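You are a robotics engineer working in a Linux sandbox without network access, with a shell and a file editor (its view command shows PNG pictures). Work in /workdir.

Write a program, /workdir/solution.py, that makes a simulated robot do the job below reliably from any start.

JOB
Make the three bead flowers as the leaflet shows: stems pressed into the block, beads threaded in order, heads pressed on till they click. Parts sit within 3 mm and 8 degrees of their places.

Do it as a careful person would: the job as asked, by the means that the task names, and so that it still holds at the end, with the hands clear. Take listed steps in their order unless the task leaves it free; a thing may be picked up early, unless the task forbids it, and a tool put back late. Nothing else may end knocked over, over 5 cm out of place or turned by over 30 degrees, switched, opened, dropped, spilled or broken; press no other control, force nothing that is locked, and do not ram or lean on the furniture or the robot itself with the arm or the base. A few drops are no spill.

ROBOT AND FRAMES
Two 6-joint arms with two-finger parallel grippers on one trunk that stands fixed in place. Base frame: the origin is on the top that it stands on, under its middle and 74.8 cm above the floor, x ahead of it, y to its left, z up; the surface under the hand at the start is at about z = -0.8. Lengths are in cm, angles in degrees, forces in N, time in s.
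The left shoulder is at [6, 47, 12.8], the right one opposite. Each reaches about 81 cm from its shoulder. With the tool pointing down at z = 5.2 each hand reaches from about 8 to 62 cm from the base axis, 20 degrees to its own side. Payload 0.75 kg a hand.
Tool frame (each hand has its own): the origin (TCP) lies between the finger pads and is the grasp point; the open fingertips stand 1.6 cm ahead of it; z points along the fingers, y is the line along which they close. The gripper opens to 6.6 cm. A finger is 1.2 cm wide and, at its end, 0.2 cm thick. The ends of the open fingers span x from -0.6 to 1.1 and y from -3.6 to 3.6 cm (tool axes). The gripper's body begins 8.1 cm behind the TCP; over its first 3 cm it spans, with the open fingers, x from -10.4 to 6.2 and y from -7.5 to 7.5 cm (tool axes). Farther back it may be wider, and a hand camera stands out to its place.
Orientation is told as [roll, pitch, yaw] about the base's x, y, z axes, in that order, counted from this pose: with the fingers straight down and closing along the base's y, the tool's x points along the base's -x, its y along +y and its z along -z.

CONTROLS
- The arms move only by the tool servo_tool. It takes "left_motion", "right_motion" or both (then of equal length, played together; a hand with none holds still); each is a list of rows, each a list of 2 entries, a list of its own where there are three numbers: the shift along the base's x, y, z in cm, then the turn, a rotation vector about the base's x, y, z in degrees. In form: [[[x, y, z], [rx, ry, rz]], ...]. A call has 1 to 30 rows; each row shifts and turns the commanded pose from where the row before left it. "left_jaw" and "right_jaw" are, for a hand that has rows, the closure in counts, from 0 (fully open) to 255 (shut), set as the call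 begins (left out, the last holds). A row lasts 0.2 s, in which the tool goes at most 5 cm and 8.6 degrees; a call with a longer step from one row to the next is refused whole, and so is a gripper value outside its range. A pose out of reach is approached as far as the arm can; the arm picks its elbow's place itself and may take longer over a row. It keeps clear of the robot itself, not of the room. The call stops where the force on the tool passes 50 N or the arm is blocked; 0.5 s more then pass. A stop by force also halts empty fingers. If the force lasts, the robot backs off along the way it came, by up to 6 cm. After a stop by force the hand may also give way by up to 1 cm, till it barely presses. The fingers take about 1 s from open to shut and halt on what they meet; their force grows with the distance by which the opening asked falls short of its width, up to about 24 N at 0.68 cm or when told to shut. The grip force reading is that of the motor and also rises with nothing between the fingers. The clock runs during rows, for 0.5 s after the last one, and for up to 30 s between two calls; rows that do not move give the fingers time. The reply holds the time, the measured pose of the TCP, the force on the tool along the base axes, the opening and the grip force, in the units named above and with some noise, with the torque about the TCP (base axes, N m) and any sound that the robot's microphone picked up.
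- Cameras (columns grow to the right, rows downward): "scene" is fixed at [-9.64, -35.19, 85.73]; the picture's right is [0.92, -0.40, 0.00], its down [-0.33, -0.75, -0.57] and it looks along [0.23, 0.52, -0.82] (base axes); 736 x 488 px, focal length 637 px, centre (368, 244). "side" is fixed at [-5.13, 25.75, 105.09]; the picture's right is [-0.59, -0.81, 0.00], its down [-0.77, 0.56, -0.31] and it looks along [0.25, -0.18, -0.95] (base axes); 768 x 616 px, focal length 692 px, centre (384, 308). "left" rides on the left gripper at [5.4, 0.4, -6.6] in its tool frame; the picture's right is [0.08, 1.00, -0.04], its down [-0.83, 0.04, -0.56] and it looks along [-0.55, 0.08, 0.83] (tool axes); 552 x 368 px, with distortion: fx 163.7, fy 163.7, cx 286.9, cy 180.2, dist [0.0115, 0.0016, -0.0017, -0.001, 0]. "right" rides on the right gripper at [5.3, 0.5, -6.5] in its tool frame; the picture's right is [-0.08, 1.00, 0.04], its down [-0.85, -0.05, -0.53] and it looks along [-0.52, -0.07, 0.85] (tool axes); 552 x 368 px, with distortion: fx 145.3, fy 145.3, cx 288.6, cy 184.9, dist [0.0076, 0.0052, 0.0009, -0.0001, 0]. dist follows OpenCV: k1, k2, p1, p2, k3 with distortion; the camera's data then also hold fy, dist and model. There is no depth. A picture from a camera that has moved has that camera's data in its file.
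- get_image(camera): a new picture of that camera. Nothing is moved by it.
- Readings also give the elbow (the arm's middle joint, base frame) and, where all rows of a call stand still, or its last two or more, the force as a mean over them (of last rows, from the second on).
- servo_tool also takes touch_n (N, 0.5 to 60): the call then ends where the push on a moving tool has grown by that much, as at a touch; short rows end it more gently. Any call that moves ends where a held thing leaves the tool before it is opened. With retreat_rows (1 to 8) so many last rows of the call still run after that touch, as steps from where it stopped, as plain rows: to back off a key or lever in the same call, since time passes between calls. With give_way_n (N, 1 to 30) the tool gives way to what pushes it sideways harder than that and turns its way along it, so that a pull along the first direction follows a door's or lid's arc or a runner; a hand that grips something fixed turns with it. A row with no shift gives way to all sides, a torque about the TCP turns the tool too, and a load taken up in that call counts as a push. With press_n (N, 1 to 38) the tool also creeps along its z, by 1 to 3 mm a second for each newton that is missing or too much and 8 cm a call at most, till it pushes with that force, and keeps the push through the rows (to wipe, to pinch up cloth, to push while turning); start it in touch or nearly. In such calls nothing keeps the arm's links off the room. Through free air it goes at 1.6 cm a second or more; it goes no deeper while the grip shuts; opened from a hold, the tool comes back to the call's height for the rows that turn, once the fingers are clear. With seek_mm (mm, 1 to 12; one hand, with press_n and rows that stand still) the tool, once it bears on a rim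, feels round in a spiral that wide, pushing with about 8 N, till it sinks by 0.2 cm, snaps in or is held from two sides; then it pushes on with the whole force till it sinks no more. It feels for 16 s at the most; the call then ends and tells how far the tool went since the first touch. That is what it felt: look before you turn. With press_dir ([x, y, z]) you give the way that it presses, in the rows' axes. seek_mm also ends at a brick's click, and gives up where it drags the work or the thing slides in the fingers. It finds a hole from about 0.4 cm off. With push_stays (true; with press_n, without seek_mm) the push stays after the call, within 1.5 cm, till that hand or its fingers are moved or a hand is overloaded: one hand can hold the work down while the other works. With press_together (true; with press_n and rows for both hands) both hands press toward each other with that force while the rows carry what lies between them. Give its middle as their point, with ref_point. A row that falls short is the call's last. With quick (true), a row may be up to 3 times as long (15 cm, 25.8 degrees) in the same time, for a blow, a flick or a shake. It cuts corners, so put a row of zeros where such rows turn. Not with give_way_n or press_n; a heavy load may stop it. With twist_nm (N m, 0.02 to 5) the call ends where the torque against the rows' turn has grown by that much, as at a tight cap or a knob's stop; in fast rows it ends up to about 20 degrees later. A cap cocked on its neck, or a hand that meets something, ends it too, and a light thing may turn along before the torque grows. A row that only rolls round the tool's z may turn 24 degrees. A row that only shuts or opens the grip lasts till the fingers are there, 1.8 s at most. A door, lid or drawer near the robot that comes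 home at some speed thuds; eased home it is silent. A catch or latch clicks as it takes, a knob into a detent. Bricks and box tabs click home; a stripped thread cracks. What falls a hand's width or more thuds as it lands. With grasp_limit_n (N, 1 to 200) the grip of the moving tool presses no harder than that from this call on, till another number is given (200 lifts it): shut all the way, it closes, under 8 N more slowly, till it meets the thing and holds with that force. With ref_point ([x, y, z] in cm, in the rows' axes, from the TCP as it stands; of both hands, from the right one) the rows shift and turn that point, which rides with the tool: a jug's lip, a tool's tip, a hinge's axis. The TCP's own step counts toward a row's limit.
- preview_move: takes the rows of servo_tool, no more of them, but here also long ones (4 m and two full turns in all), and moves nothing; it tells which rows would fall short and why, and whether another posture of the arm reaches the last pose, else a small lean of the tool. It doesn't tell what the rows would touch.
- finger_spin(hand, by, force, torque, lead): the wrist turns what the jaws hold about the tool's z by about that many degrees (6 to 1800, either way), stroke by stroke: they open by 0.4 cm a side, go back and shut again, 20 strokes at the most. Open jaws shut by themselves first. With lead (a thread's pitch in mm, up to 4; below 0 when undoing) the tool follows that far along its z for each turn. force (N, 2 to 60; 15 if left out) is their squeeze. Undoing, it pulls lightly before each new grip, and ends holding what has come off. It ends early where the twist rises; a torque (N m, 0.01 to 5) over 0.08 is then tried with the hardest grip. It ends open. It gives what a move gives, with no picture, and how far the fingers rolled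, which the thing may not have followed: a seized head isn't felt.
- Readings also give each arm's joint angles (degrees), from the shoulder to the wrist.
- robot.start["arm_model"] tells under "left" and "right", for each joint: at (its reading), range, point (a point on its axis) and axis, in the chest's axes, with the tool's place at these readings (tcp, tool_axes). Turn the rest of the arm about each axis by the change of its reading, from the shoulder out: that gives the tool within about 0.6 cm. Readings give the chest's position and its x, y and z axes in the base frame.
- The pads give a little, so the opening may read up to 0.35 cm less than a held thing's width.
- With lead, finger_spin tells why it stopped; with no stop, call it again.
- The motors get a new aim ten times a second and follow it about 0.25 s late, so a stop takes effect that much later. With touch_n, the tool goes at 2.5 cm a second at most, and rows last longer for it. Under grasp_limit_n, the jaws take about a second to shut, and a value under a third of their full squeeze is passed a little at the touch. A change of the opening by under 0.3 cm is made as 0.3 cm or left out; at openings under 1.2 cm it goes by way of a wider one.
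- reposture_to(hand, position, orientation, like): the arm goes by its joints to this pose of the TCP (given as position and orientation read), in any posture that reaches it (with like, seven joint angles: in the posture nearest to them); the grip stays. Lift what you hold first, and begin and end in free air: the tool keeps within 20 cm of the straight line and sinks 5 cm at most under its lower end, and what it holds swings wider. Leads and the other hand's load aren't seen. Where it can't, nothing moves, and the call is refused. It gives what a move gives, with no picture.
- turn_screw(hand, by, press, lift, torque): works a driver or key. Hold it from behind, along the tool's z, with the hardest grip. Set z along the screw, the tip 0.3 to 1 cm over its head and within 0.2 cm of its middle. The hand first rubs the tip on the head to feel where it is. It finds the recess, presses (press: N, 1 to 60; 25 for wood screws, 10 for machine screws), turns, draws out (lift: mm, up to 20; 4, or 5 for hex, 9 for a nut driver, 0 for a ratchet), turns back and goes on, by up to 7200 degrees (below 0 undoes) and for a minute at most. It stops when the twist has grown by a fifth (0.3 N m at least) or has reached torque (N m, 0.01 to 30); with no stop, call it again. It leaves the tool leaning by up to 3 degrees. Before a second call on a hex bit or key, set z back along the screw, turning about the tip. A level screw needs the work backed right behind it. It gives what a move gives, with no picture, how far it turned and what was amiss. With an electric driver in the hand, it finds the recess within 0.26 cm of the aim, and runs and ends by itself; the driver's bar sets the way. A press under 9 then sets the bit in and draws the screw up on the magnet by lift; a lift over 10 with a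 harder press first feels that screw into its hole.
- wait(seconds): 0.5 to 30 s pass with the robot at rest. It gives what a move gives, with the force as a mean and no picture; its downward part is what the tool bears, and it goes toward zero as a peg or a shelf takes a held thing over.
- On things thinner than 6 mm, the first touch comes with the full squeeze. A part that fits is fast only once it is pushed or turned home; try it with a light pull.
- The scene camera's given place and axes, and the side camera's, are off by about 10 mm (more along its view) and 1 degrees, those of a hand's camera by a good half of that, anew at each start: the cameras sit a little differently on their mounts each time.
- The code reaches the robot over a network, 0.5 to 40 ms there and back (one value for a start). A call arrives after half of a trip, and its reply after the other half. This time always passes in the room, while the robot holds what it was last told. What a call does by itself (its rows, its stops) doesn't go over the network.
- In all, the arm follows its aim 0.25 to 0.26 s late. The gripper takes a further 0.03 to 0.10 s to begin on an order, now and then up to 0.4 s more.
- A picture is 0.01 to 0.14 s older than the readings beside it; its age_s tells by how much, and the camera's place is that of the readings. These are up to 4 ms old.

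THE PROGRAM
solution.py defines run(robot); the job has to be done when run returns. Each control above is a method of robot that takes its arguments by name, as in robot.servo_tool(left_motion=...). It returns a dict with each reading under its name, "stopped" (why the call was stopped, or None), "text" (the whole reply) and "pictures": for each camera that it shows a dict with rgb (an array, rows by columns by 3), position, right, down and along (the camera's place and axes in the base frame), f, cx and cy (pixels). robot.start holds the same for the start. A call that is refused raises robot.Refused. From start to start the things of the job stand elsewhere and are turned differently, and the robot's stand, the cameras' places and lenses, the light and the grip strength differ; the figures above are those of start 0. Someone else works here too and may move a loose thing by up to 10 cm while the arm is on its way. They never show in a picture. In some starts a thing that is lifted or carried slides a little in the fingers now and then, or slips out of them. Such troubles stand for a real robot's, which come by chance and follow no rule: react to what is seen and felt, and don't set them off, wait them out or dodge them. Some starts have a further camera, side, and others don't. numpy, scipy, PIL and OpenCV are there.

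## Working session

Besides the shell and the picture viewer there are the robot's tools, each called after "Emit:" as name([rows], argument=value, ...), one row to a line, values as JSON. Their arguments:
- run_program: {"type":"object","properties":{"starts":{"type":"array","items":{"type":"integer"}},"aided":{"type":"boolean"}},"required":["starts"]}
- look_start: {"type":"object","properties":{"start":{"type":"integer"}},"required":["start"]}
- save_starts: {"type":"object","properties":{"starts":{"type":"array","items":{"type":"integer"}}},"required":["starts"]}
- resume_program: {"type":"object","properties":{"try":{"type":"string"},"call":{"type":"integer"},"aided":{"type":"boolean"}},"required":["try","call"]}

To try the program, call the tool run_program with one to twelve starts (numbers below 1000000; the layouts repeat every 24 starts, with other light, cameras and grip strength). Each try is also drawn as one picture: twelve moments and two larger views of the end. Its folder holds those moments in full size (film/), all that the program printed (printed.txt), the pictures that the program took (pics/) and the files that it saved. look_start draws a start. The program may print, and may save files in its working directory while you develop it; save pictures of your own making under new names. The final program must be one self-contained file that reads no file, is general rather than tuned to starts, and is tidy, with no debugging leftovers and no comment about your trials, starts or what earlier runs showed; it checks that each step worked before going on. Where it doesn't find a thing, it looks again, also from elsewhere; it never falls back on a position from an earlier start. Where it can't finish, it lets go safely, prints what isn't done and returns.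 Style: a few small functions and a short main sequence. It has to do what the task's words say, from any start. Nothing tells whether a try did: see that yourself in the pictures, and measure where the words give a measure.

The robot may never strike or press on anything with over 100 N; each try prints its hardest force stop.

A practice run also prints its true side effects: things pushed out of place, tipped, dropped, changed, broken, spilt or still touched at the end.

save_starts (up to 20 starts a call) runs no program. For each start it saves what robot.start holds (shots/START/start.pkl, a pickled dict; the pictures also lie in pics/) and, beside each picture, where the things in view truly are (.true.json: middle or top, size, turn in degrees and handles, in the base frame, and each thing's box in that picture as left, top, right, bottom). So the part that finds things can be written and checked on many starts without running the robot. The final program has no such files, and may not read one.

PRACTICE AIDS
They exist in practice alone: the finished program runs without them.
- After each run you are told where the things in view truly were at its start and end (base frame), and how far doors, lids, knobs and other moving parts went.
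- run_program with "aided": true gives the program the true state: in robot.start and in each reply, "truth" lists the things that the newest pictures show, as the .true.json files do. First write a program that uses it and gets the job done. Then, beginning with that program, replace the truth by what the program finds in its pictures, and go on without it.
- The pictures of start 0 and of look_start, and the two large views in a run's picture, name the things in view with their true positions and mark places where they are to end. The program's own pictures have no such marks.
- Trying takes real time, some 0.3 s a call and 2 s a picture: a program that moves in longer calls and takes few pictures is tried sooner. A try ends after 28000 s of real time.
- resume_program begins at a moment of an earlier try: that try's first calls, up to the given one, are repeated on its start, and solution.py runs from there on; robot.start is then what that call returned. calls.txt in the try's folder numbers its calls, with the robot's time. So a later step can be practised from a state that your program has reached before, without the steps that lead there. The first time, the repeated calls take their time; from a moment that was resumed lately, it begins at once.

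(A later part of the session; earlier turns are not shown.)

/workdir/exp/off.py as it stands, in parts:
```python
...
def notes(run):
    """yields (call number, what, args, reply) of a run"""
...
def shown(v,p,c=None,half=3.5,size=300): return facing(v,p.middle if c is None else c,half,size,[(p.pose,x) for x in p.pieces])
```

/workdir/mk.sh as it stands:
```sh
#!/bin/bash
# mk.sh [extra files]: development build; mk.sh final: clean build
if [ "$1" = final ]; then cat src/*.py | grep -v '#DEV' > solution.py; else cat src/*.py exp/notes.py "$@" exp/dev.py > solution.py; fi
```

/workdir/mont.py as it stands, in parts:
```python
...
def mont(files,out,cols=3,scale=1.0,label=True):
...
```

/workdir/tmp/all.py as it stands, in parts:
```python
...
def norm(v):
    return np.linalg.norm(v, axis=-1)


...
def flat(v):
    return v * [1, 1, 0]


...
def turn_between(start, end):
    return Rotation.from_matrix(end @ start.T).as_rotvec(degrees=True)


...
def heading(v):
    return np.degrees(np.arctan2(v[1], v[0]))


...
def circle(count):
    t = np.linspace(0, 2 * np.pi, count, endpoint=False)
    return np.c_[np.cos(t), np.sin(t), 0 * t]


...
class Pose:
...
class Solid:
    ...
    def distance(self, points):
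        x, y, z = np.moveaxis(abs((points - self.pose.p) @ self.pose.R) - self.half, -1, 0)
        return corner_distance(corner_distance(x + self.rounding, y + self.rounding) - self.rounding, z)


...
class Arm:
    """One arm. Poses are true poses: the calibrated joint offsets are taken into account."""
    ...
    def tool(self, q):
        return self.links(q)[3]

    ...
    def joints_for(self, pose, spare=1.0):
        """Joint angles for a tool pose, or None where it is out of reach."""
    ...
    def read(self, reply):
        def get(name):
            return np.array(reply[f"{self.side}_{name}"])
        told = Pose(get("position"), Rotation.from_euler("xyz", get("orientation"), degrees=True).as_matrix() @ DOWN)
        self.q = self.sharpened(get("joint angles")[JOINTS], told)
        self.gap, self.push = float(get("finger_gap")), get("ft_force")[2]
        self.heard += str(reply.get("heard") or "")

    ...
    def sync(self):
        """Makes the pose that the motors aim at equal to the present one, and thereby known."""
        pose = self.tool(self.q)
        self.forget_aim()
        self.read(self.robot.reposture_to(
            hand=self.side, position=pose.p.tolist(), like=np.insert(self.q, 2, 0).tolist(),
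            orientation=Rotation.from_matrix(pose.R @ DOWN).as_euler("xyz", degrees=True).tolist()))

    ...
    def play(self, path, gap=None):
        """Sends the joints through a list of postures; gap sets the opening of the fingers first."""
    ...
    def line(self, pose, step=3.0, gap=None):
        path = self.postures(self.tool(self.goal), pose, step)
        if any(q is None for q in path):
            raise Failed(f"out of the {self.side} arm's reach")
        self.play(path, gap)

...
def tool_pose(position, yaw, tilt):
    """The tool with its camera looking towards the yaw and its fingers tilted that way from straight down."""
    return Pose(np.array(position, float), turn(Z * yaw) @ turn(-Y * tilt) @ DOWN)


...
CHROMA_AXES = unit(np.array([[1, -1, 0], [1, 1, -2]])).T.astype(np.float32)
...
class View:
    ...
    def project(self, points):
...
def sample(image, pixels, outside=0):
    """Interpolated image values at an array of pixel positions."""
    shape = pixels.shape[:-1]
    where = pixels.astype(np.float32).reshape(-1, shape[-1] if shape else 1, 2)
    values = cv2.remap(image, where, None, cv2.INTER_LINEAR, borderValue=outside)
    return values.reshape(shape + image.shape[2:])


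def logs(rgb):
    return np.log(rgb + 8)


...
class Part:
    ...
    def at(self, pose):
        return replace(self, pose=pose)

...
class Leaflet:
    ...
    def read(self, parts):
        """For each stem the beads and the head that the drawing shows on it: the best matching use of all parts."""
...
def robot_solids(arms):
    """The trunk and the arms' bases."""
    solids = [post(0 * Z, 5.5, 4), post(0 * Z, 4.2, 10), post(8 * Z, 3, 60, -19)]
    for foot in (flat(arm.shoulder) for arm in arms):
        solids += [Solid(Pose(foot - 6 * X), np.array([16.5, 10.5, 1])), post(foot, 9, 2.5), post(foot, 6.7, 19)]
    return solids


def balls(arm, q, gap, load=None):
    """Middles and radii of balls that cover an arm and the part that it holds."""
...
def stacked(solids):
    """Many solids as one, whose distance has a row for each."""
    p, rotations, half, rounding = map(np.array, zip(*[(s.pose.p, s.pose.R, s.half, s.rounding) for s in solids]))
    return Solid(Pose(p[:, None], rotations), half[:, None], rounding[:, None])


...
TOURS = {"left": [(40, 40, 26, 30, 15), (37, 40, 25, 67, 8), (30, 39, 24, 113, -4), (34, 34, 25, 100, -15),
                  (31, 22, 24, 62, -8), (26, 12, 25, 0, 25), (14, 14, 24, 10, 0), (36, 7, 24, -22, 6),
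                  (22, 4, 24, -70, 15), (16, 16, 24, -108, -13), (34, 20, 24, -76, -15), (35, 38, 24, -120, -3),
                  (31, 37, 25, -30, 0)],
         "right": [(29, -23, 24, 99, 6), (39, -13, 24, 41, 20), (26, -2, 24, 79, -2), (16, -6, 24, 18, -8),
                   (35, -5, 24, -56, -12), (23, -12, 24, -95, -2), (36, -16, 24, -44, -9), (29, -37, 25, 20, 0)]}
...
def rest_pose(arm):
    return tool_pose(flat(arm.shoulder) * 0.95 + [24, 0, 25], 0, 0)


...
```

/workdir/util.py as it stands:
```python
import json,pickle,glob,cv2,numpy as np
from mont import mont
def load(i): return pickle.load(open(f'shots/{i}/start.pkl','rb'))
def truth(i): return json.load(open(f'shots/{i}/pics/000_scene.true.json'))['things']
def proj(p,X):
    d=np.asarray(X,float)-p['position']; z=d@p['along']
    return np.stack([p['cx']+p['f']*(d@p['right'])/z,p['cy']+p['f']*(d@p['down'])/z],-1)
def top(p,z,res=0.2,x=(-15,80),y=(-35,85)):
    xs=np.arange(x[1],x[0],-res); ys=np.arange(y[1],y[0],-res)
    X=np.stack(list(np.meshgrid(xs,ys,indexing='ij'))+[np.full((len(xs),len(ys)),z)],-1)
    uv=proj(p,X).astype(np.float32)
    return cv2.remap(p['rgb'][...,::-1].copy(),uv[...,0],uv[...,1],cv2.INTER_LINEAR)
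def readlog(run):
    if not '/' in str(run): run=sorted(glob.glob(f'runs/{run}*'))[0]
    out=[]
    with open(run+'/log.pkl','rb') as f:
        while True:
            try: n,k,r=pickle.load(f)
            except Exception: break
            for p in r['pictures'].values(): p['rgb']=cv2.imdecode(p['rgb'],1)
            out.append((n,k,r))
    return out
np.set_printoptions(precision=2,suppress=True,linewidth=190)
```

```bash
cd /workdir && cat exp/notes.py exp/dev.py exp/off.py tmp/sum.py tmp/s.py tmp/plan.py
```

```text
# ---- development notes
_NAMES=[None,'green bead','orange bead','pink bead','purple bead','green bead','yellow bead','orange bead','white bead','teal bead','pink bead','purple bead','green bead','yellow stem','blue head','green stem']
_KIND={'green bead':'round','pink bead':'round','white bead':'round','orange bead':'disc','purple bead':'cube','yellow bead':'barrel','teal bead':'barrel','yellow stem':'short','green stem':'long','orange stem':'medium|mid','blue head':'forget','white head':'daisy','red head':'tulip'}
def _true(part,p):
    import re
    T=[t for t in DEV['truth'] or [] if re.search(_KIND[str(part)],t['name']) and norm(np.array(t['centre'])-p)<2.5]
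    return min(T,key=lambda t:norm(np.array(t['centre'])-p),default=None)
def _err(part,pose):
    c=pose(Z*part.height/2);t=_true(part,c)
    return (c-t['centre'],t['tilt']) if t else (np.full(3,np.nan),None)
_N=open('notes.pkl','wb')
def _plain(o):
    if isinstance(o,View): return ('View',o.n)
    if isinstance(o,Arm): return ('Arm',_plain({k:v for k,v in vars(o).items() if k!='robot'}))
    if isinstance(o,(Pose,Solid,Piece,Part,Flower,Scene,Leaflet,Move)): return (type(o).__name__,_plain(vars(o)))
    if isinstance(o,Builder): return ('Builder',_plain(dict(arms=o.arms,scene=o.scene,busy=o.busy and o.busy.side)))
    if isinstance(o,dict): return {k:_plain(v) for k,v in o.items() if k not in('image','page')}
    if isinstance(o,list): return [_plain(v) for v in o]
    return o
def _back(o):
    if isinstance(o,tuple) and len(o)==2 and isinstance(o[1],dict):
        x=object.__new__(globals()[o[0]]);vars(x).update(_back(o[1]));return x
    if isinstance(o,dict): return {k:_back(v) for k,v in o.items()}
    if isinstance(o,list): return [_back(v) for v in o]
    return o
_look=look
def look(arm):
    v=_look(arm);v.n=DEV['n'];return v
def note(what,*a):
    import zlib
    _pk.dump((DEV['n'],what,zlib.compress(_pk.dumps(_plain(list(a))))),_N);_N.flush()
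    tl=lambda g:round(np.degrees(np.arcsin(-g.R[2,0])))
    if what=='scene':
        S=a[0].scene;say('SCENE scale',round(S.scale,3),'table',S.table,'missing',[str(p) for p in S.parts if p.pose is None],'lying',[str(p) for p in S.parts if p.pose is not None and not p.upright],[f.done for f in S.flowers])
    if what=='move':
        _,p,m=a;say('MOVE',p,m.arm.side,'mount' if m.mounts else 'shift',m.cost,*((m.grasp.p,tl(m.grasp)) if m.grasp else ['PRESS']),'->',m.target.p,tl(m.target))
    if what=='see':
        p,V,pose,c=a;say('  ',what,len(V),'moved',pose(Z*p.waist)-p.middle,'lean',angle(pose.axis,Z),'cert',float(c),'err',*_err(p,pose))
    if what=='grip':
        p,arm,g,held,m=a;say('   grip miss',held(Z*p.waist)-m.held(Z*p.waist),'gap',arm.gap,np.ptp(m.held(p.points)[:,1]),'push',arm.push,'err',*_err(p,arm.pose*held))
    if what=='hold':
        arm,V,pose,c=a;p=arm.load;pose=arm.pose.inv*pose;say('   hold',len(V),'mid',pose(Z*p.waist)-p.middle,'turn',turn_between(p.pose.R,pose.R).round(1),'cert',float(certainty(p,c)),'err',*_err(p,arm.pose*pose))
    if what in('column','sits'):
        f,p,V,pose,c=a;s=f.parts[0];say('  ',what,pose(Z*p.waist)-p.middle,'lean',turn_between(p.pose.R,pose.R)[:2].round(1),'share',share(c),(c[0]/(c[1]+1)).round(1),'err',*(_err(s,pose*Pose(Z*f.seat(0))) if f.done else ()))
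    if what=='over':
        f,arm,e,off,V=a;p=arm.load;t=_true(p,(arm.pose*p.pose)(Z*p.height/2));s=f.parts[0];ts=f.done and _true(s,s.pose(Z*s.height/2))
        F=np.array([np.cross(e.R[:,1],Z),e.R[:,1],Z])
        V[0].hide(V[0].tool(p.pose(p.points)));c=f.column().at(f.foot);ft,_=measure(V,c,.4,[.3,.3,.001,.01,.01])
        say('   OVER',off,'col',(F@(ft.p-f.foot.p))[:2],'miss',F@(arm.pose(p.pose.p)-e(p.pose.p)),'true',F@(np.array(t['centre'])-ts['centre']-Z*(p.height+s.height)/2) if t and ts else None)
    if what in('in','put'):
        f,arm,e=a;p=arm.load;say('  ',what,arm.pose(p.pose.p)-e(p.pose.p),'push',arm.push,'gap',arm.gap,'err',*_err(p,arm.pose*p.pose),*[(t['centre'],t['yaw'],t['tilt']) for t in DEV['truth'] or [] if 'block' in t['name']])


# ---- development logging
import pickle as _pk, time as _tm, traceback as _tb
np.set_printoptions(precision=2,suppress=True,linewidth=190)
_OUT=open('out.txt','w'); LOG=[]; DEV={'n':0,'t':0,'truth':None}
def say(*a): print('[%d %.0fs]'%(DEV['n'],DEV['t']),*[('%.2f'%x if isinstance(x,float) else x) for x in a],file=_OUT,flush=True)
class Logged:
    def __init__(s,robot):
        s._r=robot; s.start=robot.start; s.Refused=robot.Refused; s._f=open('log.pkl','wb'); s._keep('start',{},robot.start)
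    def _keep(s,name,k,r):
        r=dict(r); r['pictures']={c:dict(p,rgb=cv2.imencode('.png',p['rgb'])[1]) for c,p in r['pictures'].items()}
        _pk.dump((name,k,r),s._f); s._f.flush(); DEV['t']=r.get('time',DEV['t']); DEV['truth']=r.get('truth',DEV['truth']); DEV['last']=r
    def __getattr__(s,name):
        def call(**k):
            r=getattr(s._r,name)(**k); DEV['n']+=1; s._keep(name,k,r)
            odd={a:b for a,b in r.items() if b and not a.startswith(('left_','right_','chest','left joints','right joints')) and a not in('text','time','pictures','truth','taken')}
            odd=[f'{a}: {b}' for a,b in odd.items() if a!='stops so far']+[l for l in r.get('text','').split('\n') if l and ':' not in l and l!='taken']
            if odd: say('   !!',odd)
            return r
        return call
_run=run
def run(robot):
    t=_tm.time()
    try: _run(Logged(robot))
    except Exception as e: say("CRASH",_tb.format_exc()[-500:] if not isinstance(e,Failed) else e)
    finally: say('real time',_tm.time()-t,'cpu',_tm.process_time())
import sys,time,re;sys.path.insert(0,'.')
from util import *
import os
def say(*a): print(*[('%.2f'%x if isinstance(x,float) else x) for x in a])
open('tmp/all.py','w').write(''.join(open(f).read() for f in sorted(glob.glob('src/*.py'))))
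exec(compile(open('tmp/all.py').read(),'tmp/all.py','exec'))
def tourviews(run,n=21):
    L=readlog(run)
    class Rb: start=L[0][2]
    A={s:Arm(Rb,s) for s in('left','right')};V=[]
    for name,k,r in L[1:]:
        if name=='get_image':
            V.append(View(r['pictures'][k['camera']],A[k['camera']]))
            if len(V)==n: break
        else:
            for a in A.values(): a.read(r)
    return list(A.values()),V,truth(int(run.split('start')[1])%24)
def caltour(run,n=21):
    f='tmp/cal_%s.pkl'%run.split('/')[-1]
    A,V,T=tourviews(run,n)
    if not os.path.exists(f):
        M=Matches(V);calibrate(A,M);pickle.dump(([(a.offsets,a.mount.p,a.mount.R,a.balance) for a in A],M.points()),open(f,'wb'))
    c,P=pickle.load(open(f,'rb'))
    for a,(o,p,R,b) in zip(A,c): a.offsets,a.mount,a.balance=o,Pose(p,R),b
    for v in V: v.follow_arm()
    return A,V,T,P
def facing(v,c,half=3.5,size=350,items=(),grid=False,up=Z):
    """virtual crop looking straight at c"""
    c=np.array(c,float);d=unit(c-v.pose.p);r=unit(np.cross(d,up+.01*X));u=np.cross(r,d);t=np.linspace(-half,half,size)
    im=cv2.remap(v.rgb[...,::-1].copy(),v.project(c+t[None,:,None]*r-t[:,None,None]*u).astype(np.float32),None,cv2.INTER_CUBIC);k=(size-1)/2/half
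    if grid:
        for a,b in lattice(*[np.arange(-int(half),half)]*2): cv2.circle(im,(int((a+half)*k+.5),int((b+half)*k+.5)),2 if a==b==0 else 1,(255,0,0),-1)
    for i,pts,px,_ in trace(v,items):
        pose=items[i][0]
        for p,ok in zip(pose(pts)-v.pose.p,v.shows(px)):
            p=p*norm(c-v.pose.p)/(p@d);cv2.circle(im,(int((p@r+half)*k*8),int((half-p@u)*k*8)),7,(0,0,255) if ok else (255,0,0),-1,16,3)
    return im
def plot(S,V,h=1.5):
    im=mosaic(V,TABLE+Z*(S.table+h)).astype(np.uint8);im=np.ascontiguousarray(im[...,::-1])
    def poly(pts,c): cv2.polylines(im,[cv2.convexHull(np.round((pts-TABLE[0,0])[:,1::-1]/CELL).astype(np.int32))],True,c)
    for s in S.stands+S.leaflet.sheets+[S.wall]: poly(s.points,(0,0,255))
    for s in S.clutter: poly(s.pose.p[None]+.1*circle(4),(0,0,0))
    for p in S.parts:
        if p.pose is not None: poly(p.middle+1.4*(p.pose(p.points)-p.middle),(255,0,0))
    return im[::-1,::-1]
NAMES=[None,'green bead','orange bead','pink bead','purple bead','green bead','yellow bead','orange bead','white bead','teal bead','pink bead','purple bead','green bead','yellow stem','blue head','green stem']
def check(S,T):
    E=[min([p.pose(Z*p.height/2)-t['centre'] for p in S.parts if str(p)==n and p.pose is not None] or [np.ones(3)*99],key=norm) for n,t in list(zip(NAMES,T))[1:]];m=np.median(E,0)
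    return 'shift',m,'table %.2f scale %.3f'%(S.table-T[0]['foot_top_z'][0],S.scale*22/T[0]['size'][0]),[(n,e-m) for n,e in zip(NAMES[1:],E) if norm(e-m)>.55],'missing',[str(p) for p in S.parts if p.pose is None]
import zlib
def notes(run):
    """yields (call number, what, args, reply) of a run"""
    if '/' not in run: run=sorted(glob.glob(f'runs/{run}*'))[0]
    L=[]
    with open(run+'/log.pkl','rb') as f:
        while True:
            try: L.append(pickle.load(f))
            except Exception: break
    A={}
    def back(o):
        if isinstance(o,tuple) and len(o)==2 and o[0]=='View':
            n,k,r=L[o[1]];a=A[k['camera']];a.read(next(x[2] for x in L[o[1]::-1] if 'left_position' in x[2]))
            p=r['pictures'][k['camera']];v=View(dict(p,rgb=cv2.imdecode(p['rgb'],1)),a);v.n=o[1];return v
        if isinstance(o,tuple) and len(o)==2 and isinstance(o[1],dict):
            x=object.__new__(globals()[o[0]]);vars(x).update(back(o[1]));return x
        if isinstance(o,dict): return {k:back(v) for k,v in o.items()}
        if isinstance(o,list): return [back(v) for v in o]
        return o
    with open(run+'/notes.pkl','rb') as f:
        while True:
            try: n,what,z=pickle.load(f)
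            except Exception: break
            get=lambda z=z:back(pickle.loads(zlib.decompress(z)))
            if what=='scene': A.update({a.side:a for a in get()[0].arms})
            yield n,what,get,L
def shown(v,p,c=None,half=3.5,size=300): return facing(v,p.middle if c is None else c,half,size,[(p.pose,x) for x in p.pieces])
"""sum.py RUNGLOB [v]: one line per move"""
import sys,glob,re
for run in sorted(glob.glob('runs/'+sys.argv[1]+'*')):
    print('==',run);o=''
    for l in open(run+'/out.txt'):
        w=l.split();
        if len(w)<3: continue
        n=w[0][1:];k=w[2];g=lambda p:re.search(p,l).group(1);sq=lambda t:re.sub(r'\s+',' ',t).replace('[ ','[').replace('0.','.')
        if k=='MOVE': o+=f"\n{n} {w[3][:3]}{w[4][0]} {w[5][0]} "+('P' if 'PRESS' in l else w[6][0]+g(r'\] (-?\d+) ->'))
        elif k=='see': o+=' see'+w[3]+g(r'cert 0?(\S+)')
        elif k=='grip' and len(sys.argv)>2: o+=' g'+sq(g(r'miss (\[.*?\])'))
        elif k=='hold': o+=' h'+g(r'cert 0?(\S+)')+(sq(g(r'mid (\[.*?\])')) if len(sys.argv)>2 else '')
        elif k=='column': o+=' c'+g(r'share 0?(\S+)')
        elif k=='OVER' and len(sys.argv)>2: o+=' m'+sq(g(r'miss (\[.*?\])'))+' t'+sq(g(r'true (.*)'))
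        elif k=='probe': o+=' >'+w[-1]
        elif k=='press': last=w[4]
        elif 'snap' in l: o+=' SNAP'
        elif k=='sits': o+=' sits'+sq(g(r'share \S+ (\[.*?\])'))
        elif k in('TROUBLE','CRASH','!!','SCENE','real'): o+='\n   '+l.strip()[:200]
    print(o)
exec(open('exp/off.py').read())
ims=[]
if len(sys.argv)<3: say=lambda *a:None
for run in sorted(glob.glob(sys.argv[1])):
    A,V,T,P=caltour(run);t=time.time()
    try: S=Scene(V,P)
    except Failed as e: print(run,e);continue
    print(run[5:],'%.0fs'%(time.time()-t),*check(S,T));ims.append(plot(S,V));pickle.dump(S,open('tmp/scene_%s.pkl'%run[5:],'wb'))
mont(ims,'tmp/a.png',4)
exec(open('exp/off.py').read())
for run in sorted(glob.glob(sys.argv[1])):
    A,V,T,P=caltour(run);S=pickle.load(open('tmp/scene_%s.pkl'%run[5:],'rb'));t=time.time();out=[]
    for a in A: a.goal=a.joints
    for sort in('stem','bead','head'):
        for f in sorted(S.flowers,key=lambda f:f.parts[0].height):
            while f.done<len(f.parts) and f.parts[f.done].sort==sort:
                p=f.parts[f.done];o=''
                for k in range(4):
                    try:
                        pl=Planner(S,A,f);m=pl.next_move();a=m.arm;gap=opening(p,m.held)
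                        a.load=None;r1=pl.room.route(a,a.joints_for(m.grasp+HOVER*Z),gap);a.goal=r1[-1];a.load=p.at(m.held)
                        r2=pl.room.route(a,a.joints_for(m.target+(f.depth+4 if m.mounts else HOVER)*Z),gap);a.goal=r2[-1]
                    except Failed as e: o+=' FAIL '+str(e);break
                    tl=lambda g:round(np.degrees(np.arcsin(-g.R[2,0])))
                    if not m.mounts or m.cost>4.5 or k: o+=' %s%.0f(%d,%d)'%(a.side[0],m.cost,tl(m.grasp),tl(m.target))
                    p.pose=m.target*m.held
                    if m.mounts: break
                f.done+=1;f.stand(f.foot)
                if o: out.append(p.colour[:3]+p.sort[0]+o)
    print(run[-2:],'%.0fs'%(time.time()-t),'; '.join(out))
```

View /workdir/start0/pics/000_side.png

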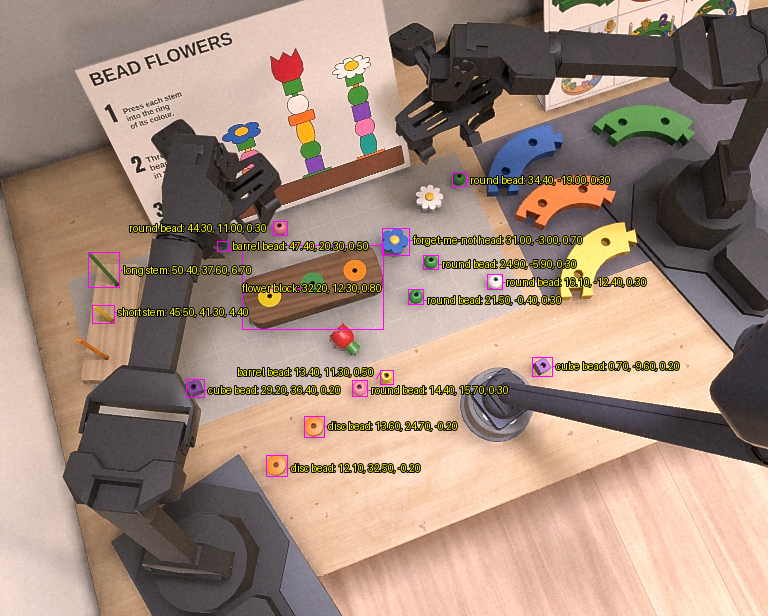

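```bash
cd /workdir && cat > exp/e_self.py <<'EOF'


def run(robot):
    arms=[Arm(robot,s) for s in TOURS]
    S=stacked(robot_solids(arms));rng=np.random.default_rng(0);out=[]
    for a in arms: a.sync()
    for a in arms:
        for b in arms: b.play([b.joints_for(rest_pose(b))],4.2)
        n=0
        while n<160:
            p=tool_pose([rng.uniform(-4,28),rng.uniform(-32,70),rng.uniform(.5,2)],rng.uniform(0,360),rng.uniform(-30,30))
            q=a.joints_for(p,6);q2=a.joints_for(p+12*Z,6)
            if q is None or q2 is None or q[2]>155: continue
            m,r=balls(a,q,4.2);d=S.distance(m)-r
            if not 0<d.min()<4: continue
            n+=1
            P=[a.tool(x) for x in np.linspace(a.aim,q2,6)]+[p]
            rows=[[(y.p-x.p).tolist(),turn_between(x.R,y.R).tolist()] for x,y in zip(P,P[1:])]
            t=robot.preview_move(**{a.side+'_motion':rows})
            out.append((a.side,p.p,p.R,q,d.min(),np.unravel_index(d.argmin(),d.shape),{k:v for k,v in t.items() if k!='pictures'}))
    _pk.dump(out,open('self.pkl','wb'))
EOF
./mk.sh exp/e_self.py
```

```text
(no output)
```

Emit:
run_program(starts=[75])

```text
start 75: the program ran to its end; ended at 16 s after 326 calls; force stops 0; side effects: none; picture: runs/027_start75/film.png
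truly, at the start (base frame, cm): flower block middle [36.2, 21.4, 0.9], turned 168.0 degrees; round bead middle [40.3, 40.3, 0.3], turned 8.0 degrees; disc bead middle [18.4, 3.7, -0.2], turned -74.0 degrees; round bead middle [46.2, -1.4, 0.3], turned 96.0 degrees; cube bead middle [37.3, -7.8, 0.2], turned 119.0 degrees; round bead middle [26.2, 11.4, 0.3], turned 149.0 degrees; barrel bead middle [10.8, -5.4, 0.5], turned 93.0 degrees; disc bead middle [18.2, 60.7, -0.2], turned -39.0 degrees; round bead middle [23.9, 40.8, 0.3], turned 11.0 degrees; barrel bead middle [7.5, 29.3, 0.5], turned 154.0 degrees; round bead middle [17.2, 13.1, 0.3], turned 142.0 degrees; cube bead middle [38.7, 12.4, 0.2], turned 10.0 degrees; round bead middle [30.9, 33.0, 0.3], turned -64.0 degrees; short stem middle [29.8, 55.5, 4.6], turned -80.0 degrees; forget-me-not head middle [36.4, 47.1, 0.7], turned -136.0 degrees; long stem middle [41.2, 61.9, 7.1], turned -60.0 degrees
truly, at the end (base frame, cm): flower block middle [36.2, 21.4, 0.9], turned 168.0 degrees; round bead middle [40.3, 40.3, 0.3], turned 8.0 degrees; disc bead middle [18.4, 3.7, -0.2], turned -74.0 degrees; round bead middle [46.2, -1.4, 0.3], turned 96.0 degrees; cube bead middle [37.3, -7.8, 0.2], turned 119.0 degrees; round bead middle [26.2, 11.4, 0.3], turned 149.0 degrees; barrel bead middle [10.8, -5.4, 0.5], turned 93.0 degrees; disc bead middle [18.2, 60.7, -0.2], turned -39.0 degrees; round bead middle [23.9, 40.8, 0.3], turned 11.0 degrees; barrel bead middle [7.5, 29.3, 0.5], turned 154.0 degrees; round bead middle [17.2, 13.1, 0.3], turned 142.0 degrees; cube bead middle [38.7, 12.4, 0.2], turned 10.0 degrees; round bead middle [30.9, 33.0, 0.3], turned -64.0 degrees; short stem middle [29.8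, 55.5, 4.6], turned -80.0 degrees; forget-me-not head middle [36.4, 47.1, 0.7], turned -136.0 degrees; long stem middle [41.2, 61.9, 7.1], turned -60.0 degrees
```

```bash
cd /workdir && python -c "
import pickle,numpy as np,collections
o=pickle.load(open('runs/027_start75/self.pkl','rb'))
print(o[0][-1])
bad=[x for x in o if 'body' in x[-1]['text'] or 'other' in x[-1]['text']]
print(len(bad),len(o));print(bad[0][-1] if bad else '')
for x in sorted(bad,key=lambda x:(x[5][0],x[4])): print(x[0][0],x[1].round(1),round(x[4],1),[int(k) for k in x[5]],end=' | ')
print(collections.Counter(int(x[5][0]) for x in o))
"; grep -n -B6 -A2 'robot.s body' runs/026_start75/out.txt | cut -c1-260
```

```text
{'stopped': None, 'text': 'every row is in reach', 'every row is in reach': ''}
30 320
{'stopped': None, 'text': "left hand would fall short: row 6 (row 6: the arm would meet the robot's body; short by 0.6 cm and 0.0 degrees; no clear posture reaches the last pose from here; it does with the tool turned by [-14.0, -5.0, -2.0] degrees about the base axes)", 'left hand would fall short': "row 6 (row 6: the arm would meet the robot's body; short by 0.6 cm and 0.0 degrees; no clear posture reaches the last pose from here; it does with the tool turned by [-14.0, -5.0, -2.0] degrees about the base axes)"}
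l [ -1.9 -12.2   1.8] 0.7 [2, 10] | l [19.2 38.1  1.9] 0.2 [3, 45] | l [19.9 55.9  1.1] 0.3 [3, 47] | l [ 0.1 61.   0.8] 0.4 [3, 32] | l [18.3 60.1  0.8] 0.4 [3, 36] | l [20.3 41.   1. ] 0.5 [3, 37] | l [19.9 40.9  1.6] 0.5 [3, 36] | l [ 1.9 34.1  0.7] 0.6 [3, 35] | l [15.2 32.6  0.8] 0.6 [3, 32] | l [11.5 61.3  1.3] 0.7 [3, 37] | l [20.8 36.5  0.6] 0.8 [3, 37] | l [16.4 32.4  1.6] 1.3 [3, 46] | l [ 3.  61.6  0.8] 1.6 [3, 32] | l [21.2 36.6  0.9] 1.7 [3, 37] | l [10.8 31.9  1.4] 2.1 [3, 31] | l [23.  48.4  0.6] 3.0 [3, 48] | l [24.4 47.8  0.6] 3.7 [3, 38] | l [ 2.7 34.3  1.7] 0.7 [5, 26] | l [ 7.9 29.1  1.3] 2.8 [5, 22] | l [ 6.5 28.6  0.8] 3.0 [5, 13] | l [ 8. 64.  1.] 3.2 [5, 22] | l [17.  66.8  0.6] 3.9 [5, 28] | r [ -1.7 -31.1   0.5] 1.9 [6, 33] | r [ -1.8 -29.9   1.3] 2.6 [6, 48] | r [ 11.1 -30.7   0.8] 2.4 [8, 22] | r [  2.8 -30.7   1.3] 2.5 [8, 18] | r [ -1.9 -27.1   1.3] 2.6 [8, 28] | r [  7.3 -29.3   0.6] 2.9 [8, 13] | r [  5.1 -24.5   0.6] 3.1 [8, 28] | r [  2.6 -28.3   1.6] 3.7 [8, 22] | Counter({1: 128, 3: 71, 6: 32, 0: 28, 5: 25, 8: 23, 2: 13})
90-[328 310s]    OVER (0, 0) col [ 0.01 -0.  ] miss [-0.06 -0.06  0.28] true [-0.08 -0.07  0.23]
91-[333 314s]       probe -0.03/1 -0.24/0 -0.58/1 -0.85/1 -1.23/1
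92-[334 315s]    in [ 0.   -0.09  0.15] push 2.10 gap 2.36 err [-0.47  0.25 -0.08] 2 ([36.2, 21.4, 0.9], 168.0, 0)
93-[337 318s]    sits [-0.03  0.02 -0.  ] lean [-0.2 -0.4] share 0.85 [1.  0.  0.9 0.7] err [-0.41  0.33 -0.14] 0
94-[337 318s] MOVE orange bead left mount 3.16 [17.48 60.26  1.03] -10 -> [43.49 19.81 10.16] -10
95-[344 326s]    see 3 moved [ 0.02 -0.05  0.19] lean 0.01 cert 0.88 err [-0.84  0.03  0.07] 0
96:[348 330s]    !! ["left hand out of reach, approached as far as the arm can: row 1 (row 1: the arm would meet the robot's body; short by 0.4 cm and 0.0 degrees)"]
97:[349 331s]    !! ["left hand out of reach, approached as far as the arm can: row 1 (row 1: the arm would meet the robot's body; short by 0.6 cm and 0.0 degrees)"]
98-[350 333s]    grip miss [-0.19  0.07  0.79] gap 0.00 3.22 push 4.40 err [-1.84 -0.37  0.07] 0
99-[350 333s] TROUBLE with the orange bead: the fingers missed the orange bead
```

```bash
cd /workdir && export OMP_NUM_THREADS=1 OPENBLAS_NUM_THREADS=1 && cat > tmp/a.py <<'EOF'
exec(open('exp/off.py').read())
o=pickle.load(open('runs/027_start75/self.pkl','rb'))
L=readlog('runs/027_start75')
class Rb: start=L[0][2]
A={s:Arm(Rb,s) for s in('left','right')}
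print(A['left'].shoulder)
im=np.full((800,800,3),255,np.uint8);k=16
def px(p): return (int(400-p[1]*k),int(450-p[0]*k))
cv2.rectangle(im,px((10.5,10.5)),px((-22.5,-10.5)),(0,0,0));cv2.circle(im,px((0,0)),9*k,(0,0,0));cv2.circle(im,px((0,0)),int(6.7*k),(0,0,0))
for s,p,R,q,d,(i,j),t in o:
    if i<3: continue
    a=A[s];f=flat(a.shoulder);bad='body' in t['text'];c=(0,0,255) if bad else (0,160,0);m=np.array([1,-a.sign,1]);P=Pose(p,R)
    cv2.line(im,px((P([0,2.1,1.6])-f)*m),px((P([0,-2.1,1.6])-f)*m),c,2);cv2.line(im,px((P([0,0,1.6])-f)*m),px((P([-2,0,1.6])-f)*m),c,1)
    if bad: cv2.putText(im,re.findall(r'short by (\S+)',t['text'])[-1]+'/%.1f/%d'%(d,j),px((p-f)*m),0,.4,(255,0,0))
for n in range(24):
    for t in truth(n)[1:]:
        for a in A.values(): cv2.circle(im,px((t['centre']-flat(a.shoulder))*[1,-a.sign,1]),4,(200,0,200),-1)
cv2.imwrite('tmp/a.png',im)
EOF
python tmp/a.py
```

```text
[ 6.   47.   12.79]
```

View /workdir/tmp/a.png

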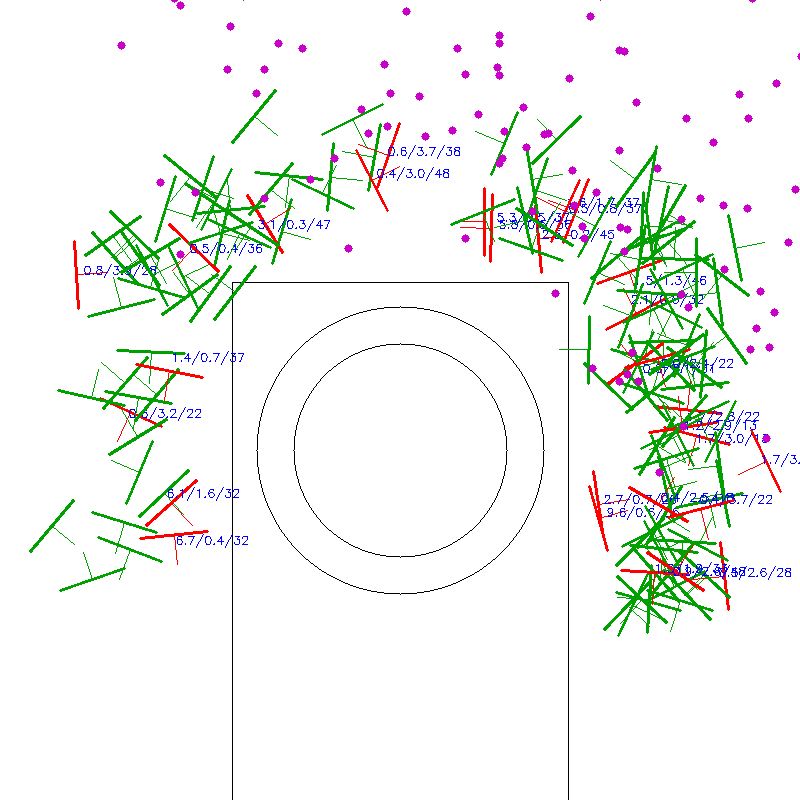

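```bash
cd /workdir && export OMP_NUM_THREADS=1 OPENBLAS_NUM_THREADS=1 && cat > tmp/a.py <<'EOF'
exec(open('exp/off.py').read())
o=pickle.load(open('runs/027_start75/self.pkl','rb'))
L=readlog('runs/027_start75')
class Rb: start=L[0][2]
A={s:Arm(Rb,s) for s in('left','right')}
D=[]
for s,p,R,q,d,(i,j),t in o:
    if i<3: continue
    a=A[s];m,r=balls(a,q,4.2);m=m[13:]-flat(a.shoulder);r=r[13:];e=norm(flat(m))-r;k=e.argmin()
    D.append((e.min(),'body' in t['text'],k+13,m[k].round(0),re.findall(r'row \d(?=:)|short by \S+',t['text'])))
D.sort(key=lambda d:d[0])
for d in D[:48]: print('%.1f'%d[0],*d[1:])
print([('%.1f'%d[0],*d[2:]) for d in D[48:] if d[1]])
EOF
python tmp/a.py; tail -1 runs/027_start75/out.txt
```

```text
6.9 False 28 [-3. 10. 13.] []
7.0 False 28 [-2. 10. 12.] []
7.4 True 26 [-4. -8. 10.] ['row 6', 'short by 2.7']
7.5 False 28 [ 6. -9. 15.] []
7.8 True 17 [ 6.  8. 10.] ['row 6', 'short by 1.4']
7.9 False 28 [11. -2. 12.] []
7.9 True 17 [ 8. -6. 10.] ['row 6', 'short by 5.8']
8.1 False 28 [-9.  8. 14.] []
8.2 False 28 [ 9. -7. 14.] []
8.3 False 28 [ 4. 11. 11.] []
8.4 False 28 [ 9.  8. 14.] []
8.4 True 13 [ 8.  7. 10.] ['row 6', 'short by 3.1']
8.5 True 17 [ 1. 11. 10.] ['row 6', 'short by 6.1']
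8.6 False 17 [ 1. 11. 11.] []
8.7 False 28 [ 6. 11. 13.] []
8.8 True 22 [-8.  8.  9.] ['row 6', 'short by 6.7']
8.8 False 28 [ 5. 11. 12.] []
8.8 False 17 [ 5. 10. 11.] []
8.9 False 22 [-2. 11. 11.] []
8.9 False 22 [  5. -10.  11.] []
9.0 False 13 [  3. -11.  10.] []
9.0 True 26 [ -5. -10.  10.] ['row 6', 'short by 9.6']
9.1 True 22 [ 1. 11.  9.] ['row 6', 'short by 2.0']
9.1 False 13 [11.  3. 10.] []
9.2 True 18 [ 0. 12. 10.] ['row 6', 'short by 0.4']
9.2 True 13 [  3. -11.   8.] ['row 6', 'short by 1.5']
9.3 True 28 [-9.  9. 11.] ['row 6', 'short by 0.5']
9.3 False 13 [ -5. -11.  10.] []
9.3 False 22 [-1. 12. 10.] []
9.3 False 28 [ 5. 12. 13.] []
9.4 False 13 [ 6. 10. 10.] []
9.4 True 17 [ -0. -12.  10.] ['row 6', 'short by 0.6']
9.4 False 28 [13.  4. 14.] []
9.4 False 28 [-1. 13. 13.] []
9.4 False 28 [13. -2. 14.] []
9.4 False 17 [-7. 10. 10.] []
9.5 False 28 [  1. -13.  13.] []
9.5 True 22 [ -2. -12.   9.] ['row 6', 'short by 1.7']
9.5 True 17 [ 9. -8.  9.] ['row 6', 'short by 5.3']
9.6 False 26 [ 3. 11. 10.] []
9.6 False 18 [ 4. 11. 10.] []
9.6 True 13 [ 2. 12.  9.] ['row 6', 'short by 1.2']
9.7 False 28 [13.  0. 11.] []
9.7 True 13 [ -2. -12.   9.] ['row 6', 'short by 1.7']
9.7 False 26 [ 8.  8. 10.] []
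9.7 True 22 [-6. 10.  9.] ['row 6', 'short by 1.3']
9.8 False 28 [11.  8. 11.] []
9.8 True 28 [-6. 12. 10.] ['row 6', 'short by 1.7']
[('9.8', np.int64(18), array([  8., -10.,  11.]), ['row 6', 'short by 2.5']), ('9.9', np.int64(17), array([12., -3.,  8.]), ['row 6', 'short by 1.6']), ('9.9', np.int64(22), array([ 9., -8.,  9.]), ['row 6', 'short by 2.1']), ('9.9', np.int64(22), array([-1., 12., 10.]), ['row 6', 'short by 0.6']), ('10.0', np.int64(22), array([ 8., 10.,  9.]), ['row 6', 'short by 0.5']), ('10.0', np.int64(17), array([10., -7.,  9.]), ['row 6', 'short by 0.5']), ('10.3', np.int64(18), array([12., -2.,  9.]), ['row 6', 'short by 0.4']), ('10.4', np.int64(22), array([-2., 13., 10.]), ['row 6', 'short by 0.4']), ('10.4', np.int64(18), array([-7., 11., 10.]), ['row 6', 'short by 0.9']), ('10.6', np.int64(28), array([12.,  8.,  9.]), ['row 6', 'short by 0.8']), ('10.6', np.int64(22), array([13.,  2.,  9.]), ['row 6', 'short by 0.6'])]
[326 11s] real time 37.02 cpu 1.68
```

```bash
cd /workdir && export OMP_NUM_THREADS=1 OPENBLAS_NUM_THREADS=1 && cat > tmp/a.py <<'EOF'
exec(open('exp/off.py').read())
ims=[]
for run in sorted(glob.glob('runs/02[56]*')):
    for n,w,get,L in notes(run):
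        if w=='see':
            p,V,pose,c=get()
            if p.colour=='green':
                pts=pose(np.linspace(.5,.95,12)[:,None]*Z*p.height) if p.sort=='stem' else pose(.8*circle(12)+Z*1.7)
                C=np.median(np.concatenate([sample(v.colours,v.project(pts)) for v in V]),0);ch=logs(C)@CHROMA_AXES
                print(run[5:],n,p,C.round(),round(heading(ch)),norm(ch).round(2),round(c,2))
                if p.sort=='stem': ims+=[shown(V[-1],p.at(pose),pose(Z*9),5)]
        if w=='hold':
            a,V,pose,c=get()
            if str(a.load)=='green stem' and len(ims)%2: ims.append(shown(V[-1],a.load.at(pose),pose(Z*5),6))
mont(ims,'tmp/a.png',4)
EOF
python tmp/a.py
```

```text
025_start81 166 green stem [ 93. 107.  56.] 102 0.44 0.37
026_start75 202 green stem [82. 98. 53.] 107 0.4 0.43
026_start75 308 green bead [ 64. 111.  58.] 141 0.45 0.77
026_start81 165 green stem [101. 108.  61.] 97 0.4 0.36
026_start81 288 green bead [ 77. 140.  72.] 145 0.48 0.87
026_start81 541 green bead [ 77. 140.  68.] 141 0.5 0.85
```

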